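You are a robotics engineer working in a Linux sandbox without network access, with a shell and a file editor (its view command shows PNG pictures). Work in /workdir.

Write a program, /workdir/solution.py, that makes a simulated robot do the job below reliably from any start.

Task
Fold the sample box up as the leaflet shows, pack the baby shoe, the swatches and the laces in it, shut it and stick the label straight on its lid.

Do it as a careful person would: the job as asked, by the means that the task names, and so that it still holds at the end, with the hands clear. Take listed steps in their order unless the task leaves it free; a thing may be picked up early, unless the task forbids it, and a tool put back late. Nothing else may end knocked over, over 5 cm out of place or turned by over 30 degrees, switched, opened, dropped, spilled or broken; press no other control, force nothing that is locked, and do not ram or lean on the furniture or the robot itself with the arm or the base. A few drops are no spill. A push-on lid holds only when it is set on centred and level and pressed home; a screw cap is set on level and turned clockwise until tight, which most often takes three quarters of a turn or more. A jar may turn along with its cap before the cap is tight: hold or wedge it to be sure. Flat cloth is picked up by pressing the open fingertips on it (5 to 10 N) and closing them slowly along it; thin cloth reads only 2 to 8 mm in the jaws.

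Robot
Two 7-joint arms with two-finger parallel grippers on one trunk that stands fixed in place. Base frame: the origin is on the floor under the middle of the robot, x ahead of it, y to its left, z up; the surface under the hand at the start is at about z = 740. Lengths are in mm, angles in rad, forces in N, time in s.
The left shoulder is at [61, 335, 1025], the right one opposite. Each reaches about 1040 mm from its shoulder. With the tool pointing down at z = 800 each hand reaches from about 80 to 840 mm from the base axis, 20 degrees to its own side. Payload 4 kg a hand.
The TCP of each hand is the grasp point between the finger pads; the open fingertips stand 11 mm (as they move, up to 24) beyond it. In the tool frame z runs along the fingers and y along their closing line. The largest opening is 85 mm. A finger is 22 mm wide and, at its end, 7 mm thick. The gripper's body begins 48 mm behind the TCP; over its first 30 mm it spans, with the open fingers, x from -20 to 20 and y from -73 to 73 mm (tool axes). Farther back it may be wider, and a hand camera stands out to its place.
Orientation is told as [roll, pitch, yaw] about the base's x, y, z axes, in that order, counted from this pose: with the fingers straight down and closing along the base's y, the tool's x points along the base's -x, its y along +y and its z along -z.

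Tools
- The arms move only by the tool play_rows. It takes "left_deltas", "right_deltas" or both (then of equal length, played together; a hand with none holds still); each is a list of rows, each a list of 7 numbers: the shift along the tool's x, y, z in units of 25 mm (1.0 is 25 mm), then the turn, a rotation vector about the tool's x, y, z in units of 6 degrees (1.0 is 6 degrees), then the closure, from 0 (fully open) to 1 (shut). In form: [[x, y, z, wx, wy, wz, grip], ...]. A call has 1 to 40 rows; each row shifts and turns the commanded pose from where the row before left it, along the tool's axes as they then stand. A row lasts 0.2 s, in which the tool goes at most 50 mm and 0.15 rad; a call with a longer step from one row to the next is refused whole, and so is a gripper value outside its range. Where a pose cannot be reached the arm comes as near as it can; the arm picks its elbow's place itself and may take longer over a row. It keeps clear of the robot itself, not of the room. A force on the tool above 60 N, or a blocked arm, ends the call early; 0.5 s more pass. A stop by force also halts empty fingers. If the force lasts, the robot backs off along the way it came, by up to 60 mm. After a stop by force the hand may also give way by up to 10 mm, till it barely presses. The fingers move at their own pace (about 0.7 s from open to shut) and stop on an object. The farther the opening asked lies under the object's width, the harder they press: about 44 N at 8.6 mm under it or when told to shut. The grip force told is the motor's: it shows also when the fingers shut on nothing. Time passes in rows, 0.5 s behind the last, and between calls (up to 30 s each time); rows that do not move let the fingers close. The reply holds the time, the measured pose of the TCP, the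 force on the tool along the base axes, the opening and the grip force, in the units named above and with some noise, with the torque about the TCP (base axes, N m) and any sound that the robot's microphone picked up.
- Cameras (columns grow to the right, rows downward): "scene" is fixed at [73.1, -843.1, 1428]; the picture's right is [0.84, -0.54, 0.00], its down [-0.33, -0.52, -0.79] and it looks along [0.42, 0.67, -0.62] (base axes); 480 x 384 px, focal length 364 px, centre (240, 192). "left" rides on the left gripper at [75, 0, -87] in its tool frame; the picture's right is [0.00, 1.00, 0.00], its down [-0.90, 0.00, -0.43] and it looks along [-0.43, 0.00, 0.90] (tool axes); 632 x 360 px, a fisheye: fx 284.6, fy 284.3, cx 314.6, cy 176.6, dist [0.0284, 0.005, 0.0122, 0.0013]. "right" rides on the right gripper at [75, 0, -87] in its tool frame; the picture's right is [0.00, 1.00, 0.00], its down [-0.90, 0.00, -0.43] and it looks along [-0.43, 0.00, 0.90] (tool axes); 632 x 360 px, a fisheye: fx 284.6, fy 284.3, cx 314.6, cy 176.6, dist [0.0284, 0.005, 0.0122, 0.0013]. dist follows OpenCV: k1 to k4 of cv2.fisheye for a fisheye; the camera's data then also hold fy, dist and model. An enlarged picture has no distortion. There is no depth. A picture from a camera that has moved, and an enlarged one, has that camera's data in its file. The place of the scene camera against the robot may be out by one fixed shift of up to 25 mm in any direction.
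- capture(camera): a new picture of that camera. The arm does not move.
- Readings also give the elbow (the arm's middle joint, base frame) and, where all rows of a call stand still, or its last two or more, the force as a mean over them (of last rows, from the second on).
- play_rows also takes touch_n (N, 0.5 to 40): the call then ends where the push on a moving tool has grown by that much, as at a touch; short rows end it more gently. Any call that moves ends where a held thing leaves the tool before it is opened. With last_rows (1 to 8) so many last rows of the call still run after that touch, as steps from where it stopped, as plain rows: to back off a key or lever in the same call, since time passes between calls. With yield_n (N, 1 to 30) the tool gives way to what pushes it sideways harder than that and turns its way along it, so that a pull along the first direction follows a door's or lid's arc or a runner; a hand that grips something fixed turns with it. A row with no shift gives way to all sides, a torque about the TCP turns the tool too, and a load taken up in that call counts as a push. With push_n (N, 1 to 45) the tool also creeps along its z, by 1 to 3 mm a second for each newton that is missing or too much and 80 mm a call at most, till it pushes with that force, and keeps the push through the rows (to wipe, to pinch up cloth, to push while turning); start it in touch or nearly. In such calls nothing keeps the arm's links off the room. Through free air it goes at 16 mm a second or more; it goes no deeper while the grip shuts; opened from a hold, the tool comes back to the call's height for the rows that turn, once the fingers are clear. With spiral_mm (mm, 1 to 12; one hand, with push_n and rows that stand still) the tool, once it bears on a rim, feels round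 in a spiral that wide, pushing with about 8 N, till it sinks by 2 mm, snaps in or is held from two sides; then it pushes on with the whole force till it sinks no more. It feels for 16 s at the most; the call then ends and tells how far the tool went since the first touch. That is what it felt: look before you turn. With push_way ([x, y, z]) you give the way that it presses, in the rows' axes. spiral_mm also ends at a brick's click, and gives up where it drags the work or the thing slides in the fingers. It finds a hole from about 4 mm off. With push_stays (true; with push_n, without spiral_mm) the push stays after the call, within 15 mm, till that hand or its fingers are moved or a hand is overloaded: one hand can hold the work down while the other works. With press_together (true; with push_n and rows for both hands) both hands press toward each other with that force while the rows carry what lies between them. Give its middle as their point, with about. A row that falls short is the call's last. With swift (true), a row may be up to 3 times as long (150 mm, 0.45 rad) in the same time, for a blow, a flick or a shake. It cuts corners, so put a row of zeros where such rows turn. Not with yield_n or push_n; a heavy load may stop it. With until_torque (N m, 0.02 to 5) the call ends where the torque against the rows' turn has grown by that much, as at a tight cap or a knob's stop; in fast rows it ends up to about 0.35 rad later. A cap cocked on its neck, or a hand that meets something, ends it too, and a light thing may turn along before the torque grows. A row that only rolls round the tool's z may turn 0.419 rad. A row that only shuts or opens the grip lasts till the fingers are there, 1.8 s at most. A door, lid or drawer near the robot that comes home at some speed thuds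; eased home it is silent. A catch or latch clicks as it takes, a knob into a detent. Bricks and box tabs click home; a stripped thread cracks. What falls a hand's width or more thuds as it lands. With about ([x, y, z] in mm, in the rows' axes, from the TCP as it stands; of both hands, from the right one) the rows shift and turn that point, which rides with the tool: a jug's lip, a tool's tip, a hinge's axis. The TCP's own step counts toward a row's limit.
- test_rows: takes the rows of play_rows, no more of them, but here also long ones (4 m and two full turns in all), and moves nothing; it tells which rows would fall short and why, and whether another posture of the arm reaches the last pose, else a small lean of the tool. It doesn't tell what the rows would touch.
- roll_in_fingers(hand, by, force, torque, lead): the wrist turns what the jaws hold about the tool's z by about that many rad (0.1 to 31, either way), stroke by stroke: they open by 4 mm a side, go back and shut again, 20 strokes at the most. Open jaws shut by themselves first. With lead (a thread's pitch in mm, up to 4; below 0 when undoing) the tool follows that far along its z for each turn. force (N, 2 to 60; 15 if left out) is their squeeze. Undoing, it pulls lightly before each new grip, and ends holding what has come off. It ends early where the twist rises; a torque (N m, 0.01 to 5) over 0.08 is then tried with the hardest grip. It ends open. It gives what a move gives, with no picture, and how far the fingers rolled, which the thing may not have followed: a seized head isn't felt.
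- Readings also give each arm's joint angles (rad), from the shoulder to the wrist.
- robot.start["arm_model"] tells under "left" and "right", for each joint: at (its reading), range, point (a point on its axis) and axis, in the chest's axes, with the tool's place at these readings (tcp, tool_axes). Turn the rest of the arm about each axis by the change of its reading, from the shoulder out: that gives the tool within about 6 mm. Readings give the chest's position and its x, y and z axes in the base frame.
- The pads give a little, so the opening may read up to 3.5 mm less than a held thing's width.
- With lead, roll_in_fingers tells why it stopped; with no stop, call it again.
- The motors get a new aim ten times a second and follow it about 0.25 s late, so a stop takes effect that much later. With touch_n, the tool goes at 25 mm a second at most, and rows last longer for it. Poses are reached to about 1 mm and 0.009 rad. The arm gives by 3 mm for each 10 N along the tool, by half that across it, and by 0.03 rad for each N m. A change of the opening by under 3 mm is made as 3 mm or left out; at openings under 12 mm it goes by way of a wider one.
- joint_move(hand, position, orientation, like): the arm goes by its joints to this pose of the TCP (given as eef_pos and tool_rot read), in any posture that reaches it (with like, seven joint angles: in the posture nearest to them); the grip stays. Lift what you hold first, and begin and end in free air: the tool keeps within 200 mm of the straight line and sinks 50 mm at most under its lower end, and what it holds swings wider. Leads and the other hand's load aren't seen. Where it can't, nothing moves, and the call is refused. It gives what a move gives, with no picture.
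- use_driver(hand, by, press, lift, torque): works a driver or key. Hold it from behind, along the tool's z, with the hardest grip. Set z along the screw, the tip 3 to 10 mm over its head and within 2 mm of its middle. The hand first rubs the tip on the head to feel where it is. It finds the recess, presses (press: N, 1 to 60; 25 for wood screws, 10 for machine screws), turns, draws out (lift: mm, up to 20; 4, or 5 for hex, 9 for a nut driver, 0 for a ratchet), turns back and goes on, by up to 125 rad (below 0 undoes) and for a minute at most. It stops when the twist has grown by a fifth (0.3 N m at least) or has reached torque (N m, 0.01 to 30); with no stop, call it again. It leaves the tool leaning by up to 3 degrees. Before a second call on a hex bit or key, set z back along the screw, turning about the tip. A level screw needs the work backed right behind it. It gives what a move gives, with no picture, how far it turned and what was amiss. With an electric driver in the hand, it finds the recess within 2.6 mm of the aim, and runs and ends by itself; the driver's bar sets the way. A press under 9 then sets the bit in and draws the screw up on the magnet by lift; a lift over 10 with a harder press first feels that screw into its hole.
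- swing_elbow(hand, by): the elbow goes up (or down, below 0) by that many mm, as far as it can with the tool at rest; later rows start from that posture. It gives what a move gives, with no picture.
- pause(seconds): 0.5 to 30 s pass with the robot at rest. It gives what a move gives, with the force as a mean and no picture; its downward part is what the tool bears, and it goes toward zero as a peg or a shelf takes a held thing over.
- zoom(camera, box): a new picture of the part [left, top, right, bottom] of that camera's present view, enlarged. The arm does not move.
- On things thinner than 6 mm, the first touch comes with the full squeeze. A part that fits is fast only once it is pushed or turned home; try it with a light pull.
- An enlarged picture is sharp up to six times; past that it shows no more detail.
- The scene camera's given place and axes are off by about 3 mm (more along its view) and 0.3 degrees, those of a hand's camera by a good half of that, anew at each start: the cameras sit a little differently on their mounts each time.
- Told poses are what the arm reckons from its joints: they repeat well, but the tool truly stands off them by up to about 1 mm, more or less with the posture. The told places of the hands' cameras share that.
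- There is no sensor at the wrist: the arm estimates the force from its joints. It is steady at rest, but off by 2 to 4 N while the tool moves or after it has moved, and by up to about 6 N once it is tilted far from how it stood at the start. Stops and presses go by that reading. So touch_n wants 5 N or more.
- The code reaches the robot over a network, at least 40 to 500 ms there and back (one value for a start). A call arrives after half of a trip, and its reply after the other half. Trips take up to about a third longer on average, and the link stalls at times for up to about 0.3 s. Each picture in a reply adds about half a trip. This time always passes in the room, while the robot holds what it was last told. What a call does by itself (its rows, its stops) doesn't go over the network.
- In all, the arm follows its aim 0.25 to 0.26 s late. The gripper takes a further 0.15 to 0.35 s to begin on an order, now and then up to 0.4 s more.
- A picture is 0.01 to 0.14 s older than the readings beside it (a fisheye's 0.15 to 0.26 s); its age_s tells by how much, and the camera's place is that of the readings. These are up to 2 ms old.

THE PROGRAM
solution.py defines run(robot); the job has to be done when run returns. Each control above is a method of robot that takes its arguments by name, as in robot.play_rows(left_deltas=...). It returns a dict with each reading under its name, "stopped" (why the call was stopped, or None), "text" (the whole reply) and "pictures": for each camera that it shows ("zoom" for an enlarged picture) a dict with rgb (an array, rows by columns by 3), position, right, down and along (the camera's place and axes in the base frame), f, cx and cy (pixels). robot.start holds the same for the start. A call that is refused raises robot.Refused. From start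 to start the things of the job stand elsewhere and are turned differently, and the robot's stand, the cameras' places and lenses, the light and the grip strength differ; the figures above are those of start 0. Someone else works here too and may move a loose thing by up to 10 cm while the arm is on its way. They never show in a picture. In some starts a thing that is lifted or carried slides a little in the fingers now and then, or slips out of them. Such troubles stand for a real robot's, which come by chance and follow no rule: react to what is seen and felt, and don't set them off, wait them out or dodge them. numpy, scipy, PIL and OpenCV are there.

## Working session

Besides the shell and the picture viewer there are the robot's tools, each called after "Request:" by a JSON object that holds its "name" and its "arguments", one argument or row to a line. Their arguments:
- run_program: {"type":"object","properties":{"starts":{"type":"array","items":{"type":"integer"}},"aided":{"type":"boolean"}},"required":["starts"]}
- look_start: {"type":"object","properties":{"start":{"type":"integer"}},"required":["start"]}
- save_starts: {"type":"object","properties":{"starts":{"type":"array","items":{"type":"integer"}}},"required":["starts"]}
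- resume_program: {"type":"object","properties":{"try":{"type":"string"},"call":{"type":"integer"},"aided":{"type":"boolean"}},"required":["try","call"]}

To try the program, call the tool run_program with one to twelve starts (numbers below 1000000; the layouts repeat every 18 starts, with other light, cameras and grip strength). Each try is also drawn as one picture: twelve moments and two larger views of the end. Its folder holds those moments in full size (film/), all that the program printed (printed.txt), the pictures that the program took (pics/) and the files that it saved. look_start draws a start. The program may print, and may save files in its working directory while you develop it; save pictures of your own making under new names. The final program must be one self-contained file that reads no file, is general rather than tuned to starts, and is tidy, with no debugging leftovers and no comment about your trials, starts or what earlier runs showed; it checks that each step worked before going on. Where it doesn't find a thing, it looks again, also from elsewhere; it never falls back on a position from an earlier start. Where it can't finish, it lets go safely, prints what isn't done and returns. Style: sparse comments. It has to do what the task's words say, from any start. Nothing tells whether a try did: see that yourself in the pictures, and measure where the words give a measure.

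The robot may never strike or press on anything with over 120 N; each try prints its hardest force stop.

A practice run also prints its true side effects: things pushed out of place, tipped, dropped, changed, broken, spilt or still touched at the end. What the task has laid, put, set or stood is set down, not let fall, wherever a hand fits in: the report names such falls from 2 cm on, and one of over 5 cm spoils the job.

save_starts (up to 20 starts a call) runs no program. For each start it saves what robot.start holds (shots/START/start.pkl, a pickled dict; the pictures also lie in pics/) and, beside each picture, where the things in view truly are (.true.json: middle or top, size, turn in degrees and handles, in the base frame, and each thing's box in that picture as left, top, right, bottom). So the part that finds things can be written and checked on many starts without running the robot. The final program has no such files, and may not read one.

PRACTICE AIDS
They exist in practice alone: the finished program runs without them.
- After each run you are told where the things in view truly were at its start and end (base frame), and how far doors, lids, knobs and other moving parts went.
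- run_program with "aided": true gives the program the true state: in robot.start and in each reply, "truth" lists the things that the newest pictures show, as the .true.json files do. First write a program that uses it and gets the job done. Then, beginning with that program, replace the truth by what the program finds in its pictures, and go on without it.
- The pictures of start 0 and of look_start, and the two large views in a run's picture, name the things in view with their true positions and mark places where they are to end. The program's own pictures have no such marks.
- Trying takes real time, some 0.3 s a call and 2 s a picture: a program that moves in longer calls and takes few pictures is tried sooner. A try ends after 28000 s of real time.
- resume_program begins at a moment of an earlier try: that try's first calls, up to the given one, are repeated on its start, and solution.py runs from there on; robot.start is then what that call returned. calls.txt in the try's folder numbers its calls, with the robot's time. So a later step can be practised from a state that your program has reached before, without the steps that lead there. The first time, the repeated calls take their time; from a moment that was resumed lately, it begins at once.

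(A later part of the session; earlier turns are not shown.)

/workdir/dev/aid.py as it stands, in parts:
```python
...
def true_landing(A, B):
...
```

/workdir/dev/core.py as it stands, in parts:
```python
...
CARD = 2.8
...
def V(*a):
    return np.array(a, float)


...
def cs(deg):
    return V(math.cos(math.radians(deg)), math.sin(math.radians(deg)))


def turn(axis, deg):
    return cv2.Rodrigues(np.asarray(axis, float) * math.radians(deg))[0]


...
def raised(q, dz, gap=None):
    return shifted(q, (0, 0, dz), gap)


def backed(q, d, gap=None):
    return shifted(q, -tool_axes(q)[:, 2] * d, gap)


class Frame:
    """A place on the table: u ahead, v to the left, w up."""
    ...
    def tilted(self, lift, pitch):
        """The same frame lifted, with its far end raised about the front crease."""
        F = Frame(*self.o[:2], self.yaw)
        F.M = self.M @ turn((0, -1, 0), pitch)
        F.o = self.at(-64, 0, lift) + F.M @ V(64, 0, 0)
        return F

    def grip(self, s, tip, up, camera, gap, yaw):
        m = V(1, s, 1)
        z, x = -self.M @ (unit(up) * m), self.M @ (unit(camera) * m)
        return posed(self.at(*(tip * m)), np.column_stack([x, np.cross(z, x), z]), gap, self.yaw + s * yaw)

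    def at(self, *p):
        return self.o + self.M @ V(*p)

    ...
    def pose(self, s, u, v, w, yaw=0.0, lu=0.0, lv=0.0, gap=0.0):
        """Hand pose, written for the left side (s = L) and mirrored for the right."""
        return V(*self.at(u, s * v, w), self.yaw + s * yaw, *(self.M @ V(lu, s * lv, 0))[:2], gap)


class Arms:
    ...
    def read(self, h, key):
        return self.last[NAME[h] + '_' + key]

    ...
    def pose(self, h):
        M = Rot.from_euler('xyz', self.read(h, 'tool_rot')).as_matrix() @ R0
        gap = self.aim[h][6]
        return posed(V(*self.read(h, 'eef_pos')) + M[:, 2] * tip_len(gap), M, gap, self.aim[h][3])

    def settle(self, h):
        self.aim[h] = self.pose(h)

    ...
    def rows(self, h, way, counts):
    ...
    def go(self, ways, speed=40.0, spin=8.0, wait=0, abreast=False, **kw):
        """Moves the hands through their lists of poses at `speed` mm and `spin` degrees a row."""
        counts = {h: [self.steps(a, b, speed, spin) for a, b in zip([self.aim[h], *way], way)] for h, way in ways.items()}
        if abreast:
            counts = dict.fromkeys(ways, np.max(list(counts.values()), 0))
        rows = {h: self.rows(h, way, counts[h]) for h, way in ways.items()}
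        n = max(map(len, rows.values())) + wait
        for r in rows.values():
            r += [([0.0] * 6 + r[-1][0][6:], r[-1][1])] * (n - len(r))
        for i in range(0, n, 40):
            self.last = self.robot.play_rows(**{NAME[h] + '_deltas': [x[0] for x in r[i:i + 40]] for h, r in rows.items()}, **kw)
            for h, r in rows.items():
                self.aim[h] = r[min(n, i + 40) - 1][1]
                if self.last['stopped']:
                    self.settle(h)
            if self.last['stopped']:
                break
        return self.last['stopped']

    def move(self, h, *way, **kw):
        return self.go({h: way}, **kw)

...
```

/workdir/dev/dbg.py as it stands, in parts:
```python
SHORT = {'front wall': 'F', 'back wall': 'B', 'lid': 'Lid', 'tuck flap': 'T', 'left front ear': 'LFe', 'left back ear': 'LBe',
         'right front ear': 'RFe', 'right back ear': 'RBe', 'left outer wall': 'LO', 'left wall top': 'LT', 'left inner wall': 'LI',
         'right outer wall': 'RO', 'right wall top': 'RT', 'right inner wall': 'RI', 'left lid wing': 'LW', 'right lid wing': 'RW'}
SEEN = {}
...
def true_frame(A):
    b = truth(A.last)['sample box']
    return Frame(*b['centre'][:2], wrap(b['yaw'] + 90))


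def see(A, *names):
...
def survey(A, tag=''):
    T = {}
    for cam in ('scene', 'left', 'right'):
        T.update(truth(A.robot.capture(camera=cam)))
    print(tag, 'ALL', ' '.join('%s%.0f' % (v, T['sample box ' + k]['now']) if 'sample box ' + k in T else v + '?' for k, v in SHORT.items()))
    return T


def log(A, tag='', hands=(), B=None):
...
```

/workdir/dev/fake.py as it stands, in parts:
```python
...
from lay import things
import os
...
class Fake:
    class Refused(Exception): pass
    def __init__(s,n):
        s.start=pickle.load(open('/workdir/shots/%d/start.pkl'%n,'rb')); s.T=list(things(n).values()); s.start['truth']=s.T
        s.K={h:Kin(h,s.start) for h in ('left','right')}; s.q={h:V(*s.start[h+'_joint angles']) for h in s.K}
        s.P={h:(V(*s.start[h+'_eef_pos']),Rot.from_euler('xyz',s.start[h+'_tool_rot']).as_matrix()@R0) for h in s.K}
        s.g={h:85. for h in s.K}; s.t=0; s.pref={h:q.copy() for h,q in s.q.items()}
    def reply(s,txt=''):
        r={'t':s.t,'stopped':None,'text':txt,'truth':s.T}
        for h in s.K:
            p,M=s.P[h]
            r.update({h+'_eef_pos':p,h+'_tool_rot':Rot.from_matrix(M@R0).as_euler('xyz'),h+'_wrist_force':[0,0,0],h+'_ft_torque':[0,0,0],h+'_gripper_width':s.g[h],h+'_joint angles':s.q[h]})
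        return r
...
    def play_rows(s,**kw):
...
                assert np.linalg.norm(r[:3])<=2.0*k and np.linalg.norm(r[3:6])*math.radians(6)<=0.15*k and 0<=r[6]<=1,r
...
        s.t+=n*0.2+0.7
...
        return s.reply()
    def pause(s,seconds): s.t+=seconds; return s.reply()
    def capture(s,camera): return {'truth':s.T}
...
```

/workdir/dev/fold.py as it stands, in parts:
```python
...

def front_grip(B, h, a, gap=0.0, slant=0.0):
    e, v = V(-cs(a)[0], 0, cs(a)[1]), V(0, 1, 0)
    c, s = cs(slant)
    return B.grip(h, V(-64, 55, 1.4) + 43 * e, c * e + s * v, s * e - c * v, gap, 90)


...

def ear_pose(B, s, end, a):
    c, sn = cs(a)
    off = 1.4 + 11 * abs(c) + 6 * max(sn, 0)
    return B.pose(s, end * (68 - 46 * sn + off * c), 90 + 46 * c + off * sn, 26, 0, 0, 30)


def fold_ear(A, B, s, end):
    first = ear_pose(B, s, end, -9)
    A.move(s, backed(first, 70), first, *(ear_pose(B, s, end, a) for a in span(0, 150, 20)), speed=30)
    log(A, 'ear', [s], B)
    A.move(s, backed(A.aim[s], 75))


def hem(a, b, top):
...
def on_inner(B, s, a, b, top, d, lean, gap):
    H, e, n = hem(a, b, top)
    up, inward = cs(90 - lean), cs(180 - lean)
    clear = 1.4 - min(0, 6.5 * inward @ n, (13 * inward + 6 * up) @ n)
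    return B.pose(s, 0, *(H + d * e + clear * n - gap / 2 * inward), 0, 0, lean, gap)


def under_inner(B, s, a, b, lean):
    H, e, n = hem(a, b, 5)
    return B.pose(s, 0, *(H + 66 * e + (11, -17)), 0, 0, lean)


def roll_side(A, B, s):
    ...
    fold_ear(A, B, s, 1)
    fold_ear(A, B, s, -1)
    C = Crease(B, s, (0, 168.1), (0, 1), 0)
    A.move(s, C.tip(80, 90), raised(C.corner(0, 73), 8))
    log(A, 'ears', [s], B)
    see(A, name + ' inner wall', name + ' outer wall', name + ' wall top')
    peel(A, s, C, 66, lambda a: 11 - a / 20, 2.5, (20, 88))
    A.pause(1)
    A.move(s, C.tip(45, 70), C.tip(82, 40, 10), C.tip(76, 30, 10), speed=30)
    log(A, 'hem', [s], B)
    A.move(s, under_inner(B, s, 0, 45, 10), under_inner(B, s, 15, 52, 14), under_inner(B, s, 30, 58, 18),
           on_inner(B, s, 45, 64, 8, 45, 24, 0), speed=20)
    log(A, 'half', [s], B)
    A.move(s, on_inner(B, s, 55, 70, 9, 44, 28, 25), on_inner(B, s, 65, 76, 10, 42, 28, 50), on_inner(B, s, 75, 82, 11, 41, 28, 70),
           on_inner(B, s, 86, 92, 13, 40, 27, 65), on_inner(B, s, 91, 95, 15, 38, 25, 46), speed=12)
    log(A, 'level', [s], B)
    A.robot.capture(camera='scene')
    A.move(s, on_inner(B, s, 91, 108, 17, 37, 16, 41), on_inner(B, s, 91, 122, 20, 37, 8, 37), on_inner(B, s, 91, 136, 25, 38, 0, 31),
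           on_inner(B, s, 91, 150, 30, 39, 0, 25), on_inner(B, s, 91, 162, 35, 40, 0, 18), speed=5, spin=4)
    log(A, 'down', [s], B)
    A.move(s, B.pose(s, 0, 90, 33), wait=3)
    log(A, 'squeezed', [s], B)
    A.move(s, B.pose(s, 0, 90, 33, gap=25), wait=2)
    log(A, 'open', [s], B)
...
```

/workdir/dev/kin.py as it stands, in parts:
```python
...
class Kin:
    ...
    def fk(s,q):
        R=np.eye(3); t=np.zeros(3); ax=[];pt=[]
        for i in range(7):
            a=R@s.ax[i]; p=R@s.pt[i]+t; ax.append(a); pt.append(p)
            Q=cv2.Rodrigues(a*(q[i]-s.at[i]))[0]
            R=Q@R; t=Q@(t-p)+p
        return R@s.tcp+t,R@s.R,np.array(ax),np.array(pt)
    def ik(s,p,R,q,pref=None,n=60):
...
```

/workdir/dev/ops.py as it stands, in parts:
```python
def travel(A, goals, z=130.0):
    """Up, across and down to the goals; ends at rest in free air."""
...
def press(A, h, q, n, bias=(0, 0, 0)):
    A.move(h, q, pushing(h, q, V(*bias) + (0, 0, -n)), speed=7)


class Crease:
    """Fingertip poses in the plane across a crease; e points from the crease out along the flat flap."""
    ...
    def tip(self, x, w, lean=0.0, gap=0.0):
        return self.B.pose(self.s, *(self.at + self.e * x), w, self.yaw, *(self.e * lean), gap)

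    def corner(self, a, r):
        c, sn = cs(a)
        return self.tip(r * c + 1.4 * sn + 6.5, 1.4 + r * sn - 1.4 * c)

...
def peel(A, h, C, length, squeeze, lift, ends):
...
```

Request:
{"name": "run_program", "arguments": {
  "starts": [8,12],
  "aided": true
}}

```text
start 8: the program ran to its end; ended at 123 s after 58 calls; force stops 0; side effects: none; picture: runs/019_start8/film.png
truly, at the start (base frame, mm): sample box middle [387.0, -6.0, 741.0], turned -94.0 degrees; baby shoe middle [378.0, -318.0, 762.0], turned -71.0 degrees; sample box inside top [391.0, -6.0, 743.0], turned -94.0 degrees; swatches middle [501.0, -303.0, 748.0], turned -14.0 degrees; laces middle [342.0, 334.0, 749.0], turned 126.0 degrees; label middle [545.0, 301.0, 815.0], turned -74.0 degrees; sample box right inner wall middle [373.0, -207.0, 741.0], turned to 0.0 degrees (shut 90.0, open 0.0); sample box right back ear middle [475.0, -131.0, 741.0], turned to 0.0 degrees (shut 90.0, open 0.0); sample box right wall top middle [376.0, -171.0, 741.0], turned to 0.0 degrees (shut 90.0, open 0.0); sample box right outer wall middle [378.0, -133.0, 741.0], turned to 0.0 degrees (shut 90.0, open 0.0); sample box right lid wing middle [574.0, -127.0, 741.0], turned to 0.0 degrees (shut 90.0, open 0.0); football boot middle [483.0, -458.0, 775.0], turned 90.0 degrees; leaflet middle [742.0, -367.0, 873.0], turned -91.0 degrees; sample box left wall top middle [399.0, 158.0, 741.0], turned to 0.0 degrees (shut 90.0, open 0.0); sample box left inner wall middle [402.0, 195.0, 741.0], turned to 0.0 degrees (shut 90.0, open 0.0); sample box left outer wall middle [396.0, 121.0, 741.0], turned to 0.0 degrees (shut 90.0, open 0.0)
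truly, at the end (base frame, mm): sample box middle [400.0, 14.0, 742.0], turned -95.0 degrees; baby shoe middle [378.0, -318.0, 762.0], turned -71.0 degrees; sample box inside top [404.0, 13.0, 743.0], turned -95.0 degrees; swatches middle [501.0, -303.0, 748.0], turned -14.0 degrees; laces middle [342.0, 334.0, 749.0], turned 126.0 degrees; label middle [545.0, 301.0, 815.0], turned -74.0 degrees; sample box left front ear middle [359.0, 115.0, 782.0], turned to 74.6 degrees (shut 90.0, open 0.0); sample box left outer wall middle [410.0, 141.0, 742.0], turned to 0.1 degrees (shut 90.0, open 0.0); sample box front wall middle [325.0, 20.0, 773.0], turned to 70.5 degrees (shut 90.0, open 0.0); sample box left wall top middle [413.0, 178.0, 742.0], turned to 1.0 degrees (shut 90.0, open 0.0); sample box left inner wall middle [415.0, 206.0, 764.0], turned to 39.6 degrees (shut 90.0, open 0.0); sample box right front ear middle [315.0, -99.0, 772.0], turned to -0.9 degrees (shut 90.0, open 0.0); sample box right outer wall middle [389.0, -113.0, 742.0], turned to 0.1 degrees (shut 90.0, open 0.0); sample box left back ear middle [506.0, 124.0, 742.0], turned to 0.3 degrees (shut 90.0, open 0.0); sample box back wall middle [497.0, 6.0, 742.0], turned to -0.0 degrees (shut 90.0, open 0.0); sample box right wall top middle [386.0, -151.0, 742.0], turned to -0.0 degrees (shut 90.0, open 0.0)
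truly, parts that move: sample box right inner wall turns from 90 (shut) to 0 (open) degrees: 0 at the start, 0 to 0 on the way, -0 at the end; sample box right back ear turns from 90 (shut) to 0 (open) degrees: 0 at the start, 0 to 0.2 on the way, 0.1 at the end; sample box right wall top turns from 90 (shut) to 0 (open) degrees: 0 at the start, 0 to 0 on the way, -0 at the end; sample box right outer wall turns from 90 (shut) to 0 (open) degrees: 0 at the start, 0 to 0.2 on the way, 0.1 at the end; sample box right lid wing turns from 90 (shut) to 0 (open) degrees: 0 at the start, 0 to 0 on the way, 0 at the end; sample box left wall top turns from 90 (shut) to 0 (open) degrees: 0 at the start, 0 to 9.3 on the way, 1 at the end; sample box left inner wall turns from 90 (shut) to 0 (open) degrees: 0 at the start, 0 to 76.3 on the way, 39.6 at the end; sample box left outer wall turns from 90 (shut) to 0 (open) degrees: 0 at the start, -0.1 to 0.4 on the way, 0.1 at the end
landing [19.0, 400.0, 20.0, -5.0, 24.0]
push L65.0 t13 r[-135.5 -33.2 0.0] d[9 0 0] f[-15 3 6] l[11.4 -31.7 4.6] d[-10 4 -17] f[11 0 26] box388,-6,741,-4/0
a20 t15 r[-130.4 -34.1 22.2] d[9 1 0] f[-13 1 2] box389,-7,741,-4/0 F19
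a82 t18 r[-81.0 -33.9 66.4] d[2 0 -4] f[-5 -2 8] F78
at wall -1 0 t23 r[-83.0 -54.9 39.8] d[0 -0 0] f[1 -0 -1] w64 F42
pinched t28 r[-82.9 -54.6 41.4] d[0 -0 -1] f[1 2 5] w3 box388,-7,741,-4/0 F63
over t31 r[-30.9 -54.6 31.4] d[-0 -0 -2] f[1 -2 3] w3 box386,-7,742,-4/0 F138 LFe-2 RFe-3
back t39 r[-72.3 -54.3 45.9] d[1 -1 -2] f[1 0 5] w3 box387,-7,742,-4/0 F80 LFe-1 RFe-1
not listed ('back wall', 'lid')
air t44 r[-91.2 -54.9 94.9] d[0 -0 0] f[1 0 -0] w3 l[217.4 152.6 213.9] d[2 -2 -1] f[5 -2 1] w85 box419,23,789,-5/9 F43
lid t50 r[-91.2 -54.9 94.9] d[0 -0 0] f[1 1 -0] w3 l[204.4 63.6 206.2] d[1 -2 -1] f[8 -2 -1] box420,23,789,-5/9
up t55 r[-71.1 -55.1 46.1] d[-0 0 -2] f[1 -0 7] w3 l[-13.1 62.8 163.9] d[2 -1 -1] f[7 -1 1] box401,18,742,-5/0 F80
over t57 r[-71.1 -55.2 46.0] d[-0 0 -2] f[0 -1 6] w3 l[-8.3 62.8 152.3] d[2 -1 -0] f[7 0 1] box400,18,742,-5/0
back t65 r[-70.9 -55.2 45.8] d[-1 0 -2] f[0 -1 6] w3 l[126.4 62.3 165.0] d[2 -0 -1] f[6 -1 1] box401,18,742,-5/0
walls ALL F80 B-0 Lid? T? LFe-1 LBe0 RFe-1 RBe0 LO? LT? LI? RO0 RT-0 RI-0 LW0 RW?
free t69
not listed ('left back ear', 'left front ear')
ear t87 l[32.7 56.5 26.2] d[0 1 -0] f[4 0 0] box401,18,741,-5/0
ear t92 l[-32.1 57.2 26.6] d[-1 -0 -1] f[7 -0 0] F77 LFe145
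ears t96 l[-1.0 246.8 7.8] d[1 1 0] f[3 -0 1] F70 LFe75
push L62.3 t99 l[-0.6 236.9 0.0] d[0 -5 -1] f[3 10 0] r[-0.9 -31.3 2.8] d[-2 -2 -11] f[3 -1 18] box400,16,741,-5/0
a20 t100 l[-1.3 231.3 21.5] d[1 -6 -1] f[1 12 2] box400,14,741,-5/0 LT9 LI10
a88 t103 l[-0.6 177.0 62.6] d[-1 -0 -2] f[4 -0 4] LI76
hem t107 l[-0.2 243.8 31.0] d[0 0 -1] f[4 -0 -1] LT0 LI40
half t110 l[0.5 137.1 100.7] d[-0 0 -1] f[5 -1 -1]
level t112 l[0.6 72.8 64.4] d[-1 0 -1] f[4 -2 0] w46
down t116 l[0.5 83.5 38.0] d[-1 1 -1] f[4 -1 2] w18
squeezed t118 l[0.2 89.2 33.5] d[-0 1 -1] f[3 -1 0]
open t120 l[0.2 89.1 34.4] d[-0 1 -1] f[3 -1 1] w25
free t122 box400,14,742,-5/0
side ALL F70 B-0 Lid? T? LFe75 LBe0 RFe-1 RBe? LO0 LT1 LI40 RO0 RT-0 RI? LW? RW?

start 12: the program ran to its end; ended at 109 s after 59 calls; force stops 0; side effects: none; picture: runs/019_start12/film.png
truly, at the start (base frame, mm): sample box middle [532.0, 60.0, 741.0], turned -81.0 degrees; baby shoe middle [625.0, -255.0, 762.0], turned -11.0 degrees; sample box inside top [536.0, 60.0, 743.0], turned -81.0 degrees; swatches middle [333.0, -173.0, 748.0], turned 163.0 degrees; laces middle [340.0, 398.0, 749.0], turned -23.0 degrees; label middle [623.0, 323.0, 815.0], turned -94.0 degrees; label feeder middle [660.0, 321.0, 777.0], turned -94.0 degrees; sample box left inner wall middle [500.0, 259.0, 741.0], turned to 0.0 degrees (shut 90.0, open 0.0); sample box left wall top middle [506.0, 222.0, 741.0], turned to 0.0 degrees (shut 90.0, open 0.0); sample box left outer wall middle [512.0, 186.0, 741.0], turned to 0.0 degrees (shut 90.0, open 0.0); sample box right wall top middle [559.0, -103.0, 741.0], turned to 0.0 degrees (shut 90.0, open 0.0); sample box left back ear middle [609.0, 192.0, 741.0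], turned to 0.0 degrees (shut 90.0, open 0.0); sample box right inner wall middle [565.0, -139.0, 741.0], turned to 0.0 degrees (shut 90.0, open 0.0); sample box right outer wall middle [553.0, -66.0, 741.0], turned to 0.0 degrees (shut 90.0, open 0.0); sample box right front ear middle [456.0, -73.0, 741.0], turned to -0.0 degrees (shut 90.0, open 0.0); sample box right back ear middle [647.0, -42.0, 741.0], turned to 0.0 degrees (shut 90.0, open 0.0)
truly, at the end (base frame, mm): sample box middle [530.0, 54.0, 741.0], turned -81.0 degrees; baby shoe middle [625.0, -255.0, 762.0], turned -11.0 degrees; sample box inside top [534.0, 54.0, 743.0], turned -81.0 degrees; swatches middle [333.0, -173.0, 748.0], turned 163.0 degrees; laces middle [340.0, 398.0, 749.0], turned -23.0 degrees; label middle [623.0, 323.0, 815.0], turned -94.0 degrees; sample box left outer wall middle [509.0, 180.0, 742.0], turned to 0.5 degrees (shut 90.0, open 0.0); sample box left wall top middle [504.0, 217.0, 742.0], turned to 1.7 degrees (shut 90.0, open 0.0); sample box left inner wall middle [499.0, 245.0, 764.0], turned to 38.9 degrees (shut 90.0, open 0.0); sample box right outer wall middle [550.0, -72.0, 742.0], turned to 0.1 degrees (shut 90.0, open 0.0); sample box left back ear middle [606.0, 186.0, 742.0], turned to 0.0 degrees (shut 90.0, open 0.0); sample box left front ear middle [415.0, 156.0, 742.0], turned to 0.0 degrees (shut 90.0, open 0.0); sample box back wall middle [627.0, 69.0, 742.0], turned to 0.0 degrees (shut 90.0, open 0.0); sample box front wall middle [433.0, 38.0, 742.0], turned to 0.1 degrees (shut 90.0, open 0.0); sample box right wall top middle [556.0, -109.0, 742.0], turned to -0.0 degrees (shut 90.0, open 0.0); sample box right back ear middle [644.0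, -48.0, 742.0], turned to 0.0 degrees (shut 90.0, open 0.0)
truly, parts that move: sample box left inner wall turns from 90 (shut) to 0 (open) degrees: 0 at the start, 0 to 77.4 on the way, 38.9 at the end; sample box left wall top turns from 90 (shut) to 0 (open) degrees: 0 at the start, 0 to 8.8 on the way, 1.7 at the end; sample box left outer wall turns from 90 (shut) to 0 (open) degrees: 0 at the start, -0.1 to 0.7 on the way, 0.5 at the end; sample box right wall top turns from 90 (shut) to 0 (open) degrees: 0 at the start, 0 to 0 on the way, -0 at the end; sample box left back ear turns from 90 (shut) to 0 (open) degrees: 0 at the start, 0 to 0 on the way, 0 at the end; sample box right inner wall turns from 90 (shut) to 0 (open) degrees: 0 at the start, 0 to 0 on the way, -0 at the end; sample box right outer wall turns from 90 (shut) to 0 (open) degrees: 0 at the start, 0 to 0.1 on the way, 0.1 at the end; sample box right front ear turns from 90 (shut) to 0 (open) degrees: -0 at the start, -0 to 0.1 on the way, 0.1 at the end
landing [29.0, 460.0, 0.0, 0.0, 31.0]
push L65.4 t10 l[-135.9 32.3 0.5] d[9 1 1] f[-13 -2 4] r[11.4 32.0 4.9] d[-13 -4 -23] f[9 1 26] box532,60,741,9/0
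a20 t11 l[-134.5 32.5 11.5] d[12 1 12] f[-15 -1 1] F10 |left hand out of reach, approached as far as the arm can: row 4 (row 4: the arm would meet the other arm; short by 6.0 mm and 0.0 rad)
a82 t12 l[-134.4 32.6 11.5] d[55 1 51] f[-15 -1 2] |left hand out of reach, approached as far as the arm can: row 2 (row 2: the arm would meet the other arm; short by 8.0 mm and 0.0 rad)
at wall 1 18 t18 l[-147.7 64.2 31.4] d[65 -9 9] f[-1 -3 1] w64 F0 |left hand out of reach, approached as far as the arm can: row 6 (row 6: joint 4 at its end (1 is at the shoulder); short by 6.0 mm and 0.07 rad)
pinched t23 l[-148.1 63.3 30.5] d[65 -8 10] f[-1 -2 2] box530,59,741,9/0
over t26 l[-96.3 65.5 17.3] d[65 -11 12] f[0 -0 1]
back t34 l[-136.3 64.8 34.4] d[65 -10 9] f[-2 -1 -0]
not listed ('back wall', 'lid')
air t42 l[-152.7 57.7 91.6] d[62 -3 4] f[-2 -4 1] r[220.0 -150.1 212.6] d[-0 -1 -0] f[3 -1 -0] w85
lid t46 l[-152.7 57.7 91.6] d[62 -3 4] f[-2 -4 1] r[206.2 -60.9 205.2] d[-0 -1 -0] f[3 1 -1]
up t51 l[-136.2 53.5 37.3] d[65 2 6] f[-1 -2 1] r[-11.3 -60.7 163.3] d[-0 -1 -0] f[4 0 -0]
over t52 l[-136.2 53.5 37.1] d[65 2 7] f[-1 -2 1] r[-6.4 -60.5 151.8] d[-0 -2 0] f[3 -0 1]
back t60 l[-136.2 53.5 37.1] d[65 2 7] f[-1 -2 1] r[128.4 -60.3 163.6] d[0 -2 1] f[2 -1 0]
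walls ALL F0 B? Lid? T? LFe0 LBe? RFe0 RBe0 LO0 LT-0 LI? RO0 RT-0 RI-0 LW? RW?
free t62
not listed ('left back ear', 'left front ear')
ear t79 l[32.8 57.5 26.2] d[0 -0 -0] f[-1 -2 2]
ear t84 l[-32.9 57.1 25.4] d[-0 -0 1] f[-2 -1 0]
ears t87 l[-0.4 247.7 8.0] d[0 -0 -0] f[-1 -1 2]
push L63.4 t89 l[-0.1 238.0 0.3] d[-1 -7 -1] f[0 10 4] r[-0.6 -31.4 2.9] d[-5 -2 -14] f[2 -1 20] box530,57,741,9/0
a20 t90 l[0.3 231.8 21.3] d[-1 -6 0] f[1 10 2] box531,54,741,9/0 LT9 LI9
a88 t93 l[0.3 178.6 66.5] d[-2 -2 -5] f[2 1 11] LT6 LI76
hem t97 l[1.4 244.1 29.6] d[-1 0 0] f[-2 -1 0] LT1 LI39
half t99 l[0.1 136.6 100.1] d[-0 1 -0] f[-1 -2 0]
level t102 l[0.8 72.6 63.5] d[-1 1 0] f[-0 -1 -1] w46
down t104 l[1.1 83.5 36.8] d[-1 1 0] f[0 -0 1] w18
squeezed t106 l[0.7 89.7 32.3] d[-1 0 1] f[1 -0 1]
open t107 l[0.8 89.1 32.5] d[-1 1 1] f[0 -0 1] w25
free t109 box530,54,741,9/0
side ALL F0 B0 Lid? T? LFe0 LBe0 RFe? RBe0 LO0 LT2 LI39 RO0 RT-0 RI? LW? RW?
```

```bash
cd /workdir/dev; python3 - <<'EOF'
s=open('fake.py').read()
a=s.index("    def play_rows"); b=s.index("    def pause")
s=s[:a]+'''    def body(s,h):
        p,M,ax,pt=s.K[h].fk(s.q[h]); el,wr=pt[3],p-M[:,2]*309
        t=np.linspace(0,1,14)[:,None]
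        P=np.vstack([el+(wr-el)*t,wr+(p-M[:,2]*95-wr)*t,p+M@V(75,0,-90),p+M@V(0,45,-60),p+M@V(0,-45,-60),p+M@V(0,0,-25),p+M@V(0,0,10)])
        return P,np.r_[np.full(28,45.),22,22,22,25,13]
    def play_rows(s,**kw):
        txt=[]; hs=[h for h in s.K if kw.get(h+'_deltas')]; n=len(kw[hs[0]+'_deltas']); worst={h:0 for h in hs}; lim={h:set() for h in hs}; near=(999,)
        for i in range(n):
            for h in hs:
                p,M=s.P[h]; r=V(*kw[h+'_deltas'][i]); k=3 if kw.get('swift') else 1
                assert np.linalg.norm(r[:3])<=2.0*k and np.linalg.norm(r[3:6])*math.radians(6)<=0.15*k and 0<=r[6]<=1,r
                p=p+M@r[:3]*25; M=M@turn(r[3:6],6); s.g[h]=85*(1-r[6]); s.P[h]=(p,M)
                s.q[h],e,a=s.K[h].ik(p,M,s.q[h],1,15); worst[h]=max(worst[h],round(e+a*3))
                lim[h]|={i+1 for i in range(7) if min(abs(s.q[h][i]-s.K[h].lim[i]))<0.05}
            (P,r),(Q,u)=s.body('left'),s.body('right')
            d=np.linalg.norm(P[:,None]-Q[None],axis=-1)-r[:,None]-u[None]
            near=min(near,(int(d.min()),*map(int,np.unravel_index(d.argmin(),d.shape))))
        for h in hs:
            if worst[h]>2 or lim[h]: txt.append('%s SHORT %d lim%s q%s'%(h,worst[h],sorted(lim[h]),np.degrees(s.q[h]).astype(int)))
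        if near[0]<NEAR: txt.append('NEAR%s'%(near,))
        s.t+=n*0.2+0.7
        if txt: print('[!!',*txt,end=']')
        return s.reply()
'''+s[b:]
s=s.replace("class Fake:","import os\nNEAR=int(os.environ.get('NEAR',45))\nclass Fake:")
open('fake.py','w').write(s)
EOF
NEAR=70 python3 fake.py 8 12
```

```text
=== start 8
landing [19.0, 400.0, 20.0, -5.0, 24.0]
[!! NEAR(65, 27, 29)][!! NEAR(47, 27, 29)]push L63.5;[!! NEAR(40, 27, 29)]a20;[!! NEAR(7, 26, 29)]a82;[!! NEAR(24, 25, 29)]at wall -1 0;[!! NEAR(51, 27, 29)][!! NEAR(55, 27, 29)]pinched;over;back;air;lid;[!! NEAR(61, 32, 28)]up;[!! NEAR(62, 32, 28)]over;back;free;[!! NEAR(36, 30, 29)]ear;[!! NEAR(56, 32, 29)][!! NEAR(33, 30, 29)]ear;[!! NEAR(54, 32, 29)]ears;push L62.0;a20;a88;hem;half;[!! NEAR(43, 32, 29)]level;[!! NEAR(11, 30, 29)]down;[!! NEAR(13, 30, 29)]squeezed;[!! NEAR(12, 30, 29)]open;[!! NEAR(12, 30, 29)]free;t 97.49999999999999
=== start 12
landing [29.0, 460.0, 0.0, 0.0, 31.0]
[!! NEAR(28, 13, 4)][!! NEAR(23, 13, 5)][!! NEAR(16, 13, 5)]push L63.5;[!! NEAR(8, 13, 5)]a20;[!! NEAR(-10, 17, 7)]a82;[!! NEAR(-4, 17, 6)]at wall 1 18;[!! NEAR(56, 30, 27)][!! NEAR(60, 30, 27)]pinched;over;back;[!! left SHORT 30 lim[4] q[ 91  28  22 145 -46 -29  64]]air;lid;[!! left SHORT 15 lim[4] q[ 18  31 -17 128 -16   3  75]]up;over;back;free;[!! NEAR(39, 30, 29)]ear;[!! NEAR(56, 32, 29)][!! NEAR(34, 30, 29)]ear;[!! NEAR(52, 32, 29)]ears;push L62.0;a20;a88;hem;half;[!! NEAR(43, 32, 29)]level;[!! NEAR(13, 30, 29)]down;[!! NEAR(15, 30, 29)]squeezed;[!! NEAR(15, 30, 29)]open;[!! NEAR(12, 30, 29)]free;t 99.2
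```

```bash
cd /workdir/dev; python3 - <<'EOF'
s=open('core.py').read()
s=s.replace("""            for h, r in rows.items():
                self.aim[h] = r[min(n, i + 40) - 1][1]
                if self.last['stopped']:
                    self.settle(h)
            if self.last['stopped']:
                break
        return self.last['stopped']
""","""            cut = bool(self.last['stopped']) or 'out of reach' in self.last['text']
            for h, r in rows.items():
                self.aim[h] = r[min(n, i + 40) - 1][1]
                if cut:
                    self.settle(h)
            if cut:
                return False
        return True
""")
open('core.py','w').write(s)
s=open('fold.py').read()
a=s.index('def front_grip'); b=s.index('def ear_pose')
s=s[:a]+'''def front_grip(B, h, a, gap=0.0):
    e = V(-cs(a)[0], 0, cs(a)[1])
    return B.grip(h, V(-64, 50, 1.4) + 43 * e, e, (0, -1, 0), gap, 90)


def lid_grip(B, h, a, gap=0.0, bend=0.0):
    wall, e, v = V(cs(a)[0], 0, cs(a)[1]), V(cs(a + bend)[0], 0, cs(a + bend)[1]), V(0, 1, 0)
    c, s = cs(80)
    return B.grip(h, V(64, 62, 1.4) + 68.3 * wall + 110 * e, c * e + s * v, c * v - s * e, gap, 270)


def raise_front(A, B):
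    h = R if B.at(-235, 0, 0)[1] > 0 else L
    hold = B.pose(-h, 10, -25, CARD + 2.8, 180, lu=8, lv=25)
    C = Crease(B, h, (-64, 30), (-1, 0), 90)
    travel(A, {-h: raised(hold, 6), h: raised(C.corner(0, 74.5), 6)}, 80)
    see(A, 'front wall')
    press(A, -h, hold, 30, 7 * C.out)
    peel(A, h, C, 67.5, lambda a: 15 - a / 12, 3.5, (20, 82))
    A.pause(2)
    A.move(h, C.tip(45, 80), backed(front_grip(B, h, 64, 64), 45), front_grip(B, h, 64, 64), speed=25)
    log(A, 'at wall %d' % h, [h], B)
    A.move(h, front_grip(B, h, 64), wait=3)
    A.move(-h, backed(hold, 60), B.pose(-h, 80, 330, 200, 240, lv=45))
    log(A, 'pinched', [h], B)
    return h


def between(B, D, t):
    return Frame(*(B.o + (D.o - B.o) * t)[:2], B.yaw + (D.yaw - B.yaw) * t)


def raise_back(A, B, D, h):
    E = Frame(445, 0, 0)
    air = E.tilted(340, -35)
    A.go({h: [front_grip(B.tilted(290, 0), h, 64), front_grip(air, h, 27)], -h: [backed(lid_grip(air, -h, 0, 85), 100)]}, speed=35)
    see(A, 'back wall', 'lid', 'front wall')
    log(A, 'air', [h, -h], E)
    air = E.tilted(340, SEEN.get('front wall', 27) - 62)
    A.move(-h, backed(lid_grip(air, -h, -2, 85), 90), lid_grip(air, -h, -2, 85), speed=30)
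    log(A, 'air', [], E)
    A.move(-h, lid_grip(air, -h, -2), wait=3, speed=10)
    log(A, 'lid', [h, -h], E)

    def carry(start, end, n):
        """Both hands: share of the way to D, lift, pitch, front wall, back wall, lid."""
        path = [(between(E, D, t).tilted(lift, pitch), f, b, lid) for t, lift, pitch, f, b, lid in np.linspace(start, end, n + 1)[1:]]
        A.go({h: [front_grip(F, h, f) for F, f, b, lid in path], -h: [lid_grip(F, -h, b, 0, lid) for F, f, b, lid in path]},
             abreast=True, speed=35)
        return end

    now = (0, 340, SEEN.get('front wall', 27) - 62, SEEN.get('front wall', 27), -2, 0)
    now = carry(now, (0, 130, 25, 142, 25, 0), 16)
    log(A, 'front over', [h, -h], E)
    A.pause(4.5)
    now = carry(now, (1, 70, 0, 82, 75, 0), 10)
    now = carry(now, (1, 0, 0, 82, 115, 0), 7)
    log(A, 'up', [h, -h], D)
    now = carry(now, (1, 0, 0, 82, 142, -43), 8)
    log(A, 'over', [h, -h], D)
    A.pause(4.5)
    now = carry(now, (1, 0, 0, 82, 82, -22), 8)
    log(A, 'back', [h, -h], D)
    free = {h: front_grip(D, h, 82, 30), -h: lid_grip(D, -h, 82, 50, -22)}
    A.go({k: [q] for k, q in free.items()}, wait=2)
    A.go({k: [backed(q, 50 if k == h else 100)] for k, q in free.items()})
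    survey(A, 'walls')
    log(A, 'free', [], D)


'''+s[b:]
s=s.replace("""    A.move(s, under_inner(B, s, 0, 45, 10), under_inner(B, s, 15, 52, 14), under_inner(B, s, 30, 58, 18),
           on_inner(B, s, 45, 64, 8, 45, 24, 0), speed=20)
    log(A, 'half', [s], B)
    A.move(s, on_inner(B, s, 55, 70, 9, 44, 28, 25), on_inner(B, s, 65, 76, 10, 42, 28, 50), on_inner(B, s, 75, 82, 11, 41, 28, 70),
           on_inner(B, s, 86, 92, 13, 40, 27, 65), on_inner(B, s, 91, 95, 15, 38, 25, 46), speed=12)
""","""    A.move(s, under_inner(B, s, 0, 40, 10), under_inner(B, s, 0, 58, 14), under_inner(B, s, 2, 75, 18),
           on_inner(B, s, 8, 86, 8, 46, 22, 0), on_inner(B, s, 22, 88, 8, 46, 26, 0), on_inner(B, s, 36, 88, 8, 46, 28, 0), speed=20)
    log(A, 'half', [s], B)
    A.move(s, on_inner(B, s, 50, 88, 9, 44, 30, 25), on_inner(B, s, 62, 88, 10, 43, 30, 50), on_inner(B, s, 74, 88, 11, 42, 30, 70),
           on_inner(B, s, 86, 92, 13, 40, 28, 65), on_inner(B, s, 91, 95, 15, 38, 25, 46), speed=12)
""").replace("C.tip(82, 40, 10), C.tip(76, 30, 10)","C.tip(82, 40, 10), C.tip(76, 22, 10)")
s=s.replace("""    A.move(s, backed(A.aim[s], 75))
""","""    A.move(s, backed(A.aim[s], 75))
    log(A, 'off', [], B)
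""")
open('fold.py','w').write(s)
EOF
cat > e9.py <<'EOF'


def run(robot):
    A = Arms(robot)
    B = true_frame(A)
    D = true_landing(A, B)
    h = raise_front(A, B)
    raise_back(A, B, D, h)
    if SEEN.get('back wall', 0) < 50:
        return
    roll_side(A, true_frame(A), L)
EOF
./mk.sh dev/core.py dev/dbg.py dev/aid.py dev/ops.py dev/fold.py dev/e9.py;  time NEAR=25 python3 fake.py $(seq 0 17) | sed 's/push L63.5;//' | tr '\n' ' ' | sed 's/=== /\n/g'
```

```text
start 0 landing [11.0, 460.0, -100.0, 0.0, 15.0] a20;[!! NEAR(23, 30, 26)]a82;at wall 1;pinched;[!! right SHORT 0 lim[7] q[ -18   84  -14   49  -67  102 -173]]air;[!! right SHORT 0 lim[7] q[  -8   79   -8   60  -77   97 -167]]air;lid;front over;up;over;back;free;t 55.79999999999999 
start 1 landing [14.0, 470.0, 120.0, 0.0, 19.0] a20;[!! NEAR(24, 26, 29)]a82;at wall -1;pinched;[!! left SHORT 0 lim[7] q[ -17   83  -13   49  -68  103 -173]]air;[!! left SHORT 0 lim[7] q[  -8   79   -8   60  -77   97 -167]]air;lid;front over;up;over;back;free;t 55.39999999999999 
start 2 landing [22.0, 440.0, 40.0, 10.0, 30.0] a20;[!! NEAR(23, 30, 26)]a82;at wall 1;pinched;[!! right SHORT 0 lim[7] q[ -17   83  -12   49  -68  103 -172]]air;[!! right SHORT 0 lim[7] q[  -8   79   -8   60  -77   97 -167]]air;lid;front over;up;over;back;free;t 54.99999999999999 
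start 3 landing [29.0, 400.0, 0.0, 0.0, 30.0] a20;[!! NEAR(24, 30, 26)]a82;at wall 1;pinched;[!! right SHORT 0 lim[7] q[ -17   83  -12   49  -69  103 -172]]air;[!! right SHORT 0 lim[7] q[  -8   79   -8   60  -77   97 -167]]air;lid;front over;up;over;back;free;t 55.19999999999999 
start 4 landing [20.0, 430.0, 20.0, 15.0, 34.0] a20;[!! NEAR(21, 30, 26)]a82;at wall 1;[!! right SHORT 95 lim[4, 6] q[ -8  76   0   3 -40 117 -36]]pinched;[!! right SHORT 30 lim[6, 7] q[ -18   84  -14   49  -66  102 -173]]air;[!! right SHORT 0 lim[7] q[  -8   79   -8   60  -77   97 -167]]air;lid;front over;up;over;back;free;t 54.99999999999999 
start 5 landing [17.0, 465.0, -10.0, -20.0, 30.0] [!! NEAR(24, 28, 21)]a20;[!! NEAR(23, 26, 29)]a82;at wall -1;[!! left SHORT 235 lim[4, 6] q[-14  92   0   2 -50 117 -61]]pinched;[!! left SHORT 201 lim[4, 6, 7] q[ -18   84  -14   49  -66  102 -173]]air;[!! left SHORT 0 lim[7] q[  -8   79   -8   61  -77   97 -167]]air;lid;front over;up;over;back;[!! left SHORT 0 lim[6] q[  -6   89  -17   11  -56  114 -103]]free;t 55.39999999999999 
start 6 landing [30.0, 455.0, 0.0, 0.0, 32.0] a20;[!! NEAR(22, 30, 26)]a82;at wall 1;[!! right SHORT 254 lim[4, 6] q[-15  93  -3   2 -45 117 -58]]pinched;[!! right SHORT 236 lim[4, 6, 7] q[ -18   84  -15   49  -66  102 -173]]air;[!! right SHORT 0 lim[7] q[  -8   79   -9   60  -76   97 -167]]air;lid;front over;up;over;back;free;t 55.4 
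start 7 landing [27.0, 480.0, -50.0, 0.0, 30.0] a20;[!! NEAR(22, 30, 26)]a82;at wall 1;pinched;[!! right SHORT 0 lim[7] q[ -17   83  -13   49  -68  103 -173]]air;[!! right SHORT 0 lim[7] q[  -8   79   -8   60  -77   97 -167]]air;lid;front over;up;over;back;free;t 54.79999999999999 
start 8 landing [19.0, 400.0, 20.0, -5.0, 24.0] a20;[!! NEAR(24, 26, 29)]a82;at wall -1;pinched;[!! left SHORT 0 lim[7] q[ -17   83  -11   49  -69  103 -172]]air;[!! left SHORT 0 lim[7] q[  -8   79   -8   60  -77   97 -167]]air;lid;front over;up;over;back;free;t 55.39999999999999 
start 9 landing [30.0, 440.0, 0.0, 0.0, 40.0] a20;[!! NEAR(23, 26, 29)]a82;at wall -1;pinched;[!! left SHORT 0 lim[7] q[ -17   83  -13   49  -68  103 -173]]air;[!! left SHORT 0 lim[7] q[  -8   79   -8   60  -77   97 -167]]air;lid;front over;up;over;back;free;t 55.39999999999999 
start 10 landing [11.0, 450.0, 20.0, -20.0, 24.0] a20;[!! NEAR(21, 26, 29)]a82;at wall -1;[!! left SHORT 479 lim[4, 6] q[ -9 106 -10   2 -43 117 -72]]pinched;[!! left SHORT 468 lim[4, 6, 7] q[ -18   84  -15   49  -66  102 -173]]air;[!! left SHORT 0 lim[7] q[  -8   79   -9   60  -76   97 -167]]air;lid;front over;up;over;back;free;t 55.199999999999996 
start 11 landing [21.0, 480.0, -40.0, -10.0, 33.0] a20;[!! NEAR(22, 30, 26)]a82;at wall 1;pinched;[!! right SHORT 0 lim[7] q[ -18   84  -13   49  -67  102 -173]]air;[!! right SHORT 0 lim[7] q[  -8   79   -8   60  -77   97 -167]]air;lid;front over;up;over;back;free;t 55.199999999999996 
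start 12 landing [29.0, 460.0, 0.0, 0.0, 31.0] a20;a82;at wall -1;pinched;[!! left SHORT 0 lim[7] q[ -17   83  -12   49  -68  103 -172]]air;[!! left SHORT 0 lim[7] q[  -8   79   -8   61  -77   97 -167]]air;lid;front over;up;over;back;free;t 55.39999999999999 
start 13 landing [23.0, 430.0, -100.0, 5.0, 30.0] a20;[!! NEAR(24, 30, 26)]a82;at wall 1;pinched;[!! right SHORT 0 lim[7] q[ -17   83  -11   49  -69  103 -172]]air;[!! right SHORT 0 lim[7] q[  -8   79   -8   60  -77   97 -167]]air;lid;front over;up;over;back;free;t 54.99999999999999 
start 14 landing [18.0, 480.0, 30.0, 15.0, 29.0] a20;a82;at wall -1;pinched;[!! left SHORT 0 lim[7] q[ -17   83  -12   49  -68  103 -172]]air;[!! left SHORT 0 lim[7] q[  -8   79   -8   60  -77   97 -167]]air;lid;front over;up;over;back;free;t 55.199999999999996 
start 15 landing [18.0, 400.0, 40.0, 15.0, 32.0] a20;[!! NEAR(24, 30, 26)]a82;at wall 1;pinched;[!! right SHORT 0 lim[7] q[ -17   83  -12   49  -68  103 -172]]air;[!! right SHORT 0 lim[7] q[  -8   79   -8   60  -77   97 -167]]air;lid;front over;up;over;back;free;t 55.199999999999996 
start 16 landing [26.0, 480.0, 70.0, 0.0, 33.0] a20;[!! NEAR(22, 26, 29)]a82;at wall -1;pinched;[!! left SHORT 0 lim[7] q[ -18   84  -13   49  -67  102 -173]]air;[!! left SHORT 0 lim[7] q[  -8   79   -8   60  -77   97 -167]]air;lid;front over;up;over;back;free;t 55.199999999999996 
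start 17 landing [30.0, 430.0, 0.0, 0.0, 33.0] a20;[!! NEAR(24, 26, 29)]a82;at wall -1;pinched;[!! left SHORT 0 lim[7] q[ -17   83  -12   49  -68  103 -172]]air;[!! left SHORT 0 lim[7] q[  -8   79   -8   60  -77   97 -167]]air;lid;front over;up;over;back;free;t 54.99999999999999 
real	0m18.952s
user	0m19.064s
sys	0m0.074s
```

```bash
cd /workdir/dev; python3 - <<'EOF'
s=open('fold.py').read()
s=s.replace("B.pose(-h, 80, 330, 200, 240, lv=45)","Frame(445, 0, 0).pose(-h, 60, 330, 220, 220, lv=45)")
s=s.replace("air = E.tilted(340, -35)","air = E.tilted(280, -22)").replace("front_grip(B.tilted(290, 0), h, 64), front_grip(air, h, 27)","front_grip(B.tilted(240, 0), h, 56), front_grip(air, h, 25)")
s=s.replace("E.tilted(340, SEEN.get('front wall', 27) - 62)","E.tilted(280, SEEN.get('front wall', 25) - 47)")
s=s.replace("(0, 340, SEEN.get('front wall', 27) - 62, SEEN.get('front wall', 27), -2, 0)","(0, 280, SEEN.get('front wall', 25) - 47, SEEN.get('front wall', 25), -2, 0)")
open('fold.py','w').write(s)
EOF
./mk.sh dev/core.py dev/dbg.py dev/aid.py dev/ops.py dev/fold.py dev/e9.py;  time NEAR=15 python3 fake.py 4 5 8 10 12 | sed 's/push L63.5;//' | tr '\n' ' ' | sed 's/=== /\n/g'
```

```text
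start 4 landing [20.0, 430.0, 20.0, 15.0, 34.0] a20;a82;at wall 1;pinched;air;air;lid;front over;up;over;back;free;t 54.79999999999999 
start 5 landing [17.0, 465.0, -10.0, -20.0, 30.0] a20;a82;at wall -1;pinched;air;air;lid;front over;up;over;back;[!! left SHORT 0 lim[6] q[  -6   89  -17   11  -56  114 -103]]free;t 55.39999999999999 
start 8 landing [19.0, 400.0, 20.0, -5.0, 24.0] a20;a82;at wall -1;pinched;air;air;lid;front over;up;over;back;free;t 55.39999999999999 
start 10 landing [11.0, 450.0, 20.0, -20.0, 24.0] a20;a82;at wall -1;pinched;air;air;lid;front over;up;over;back;free;t 54.79999999999999 
start 12 landing [29.0, 460.0, 0.0, 0.0, 31.0] a20;a82;at wall -1;pinched;air;air;lid;front over;up;over;back;free;t 55.19999999999999 
real	0m5.237s
user	0m5.407s
sys	0m0.034s
```

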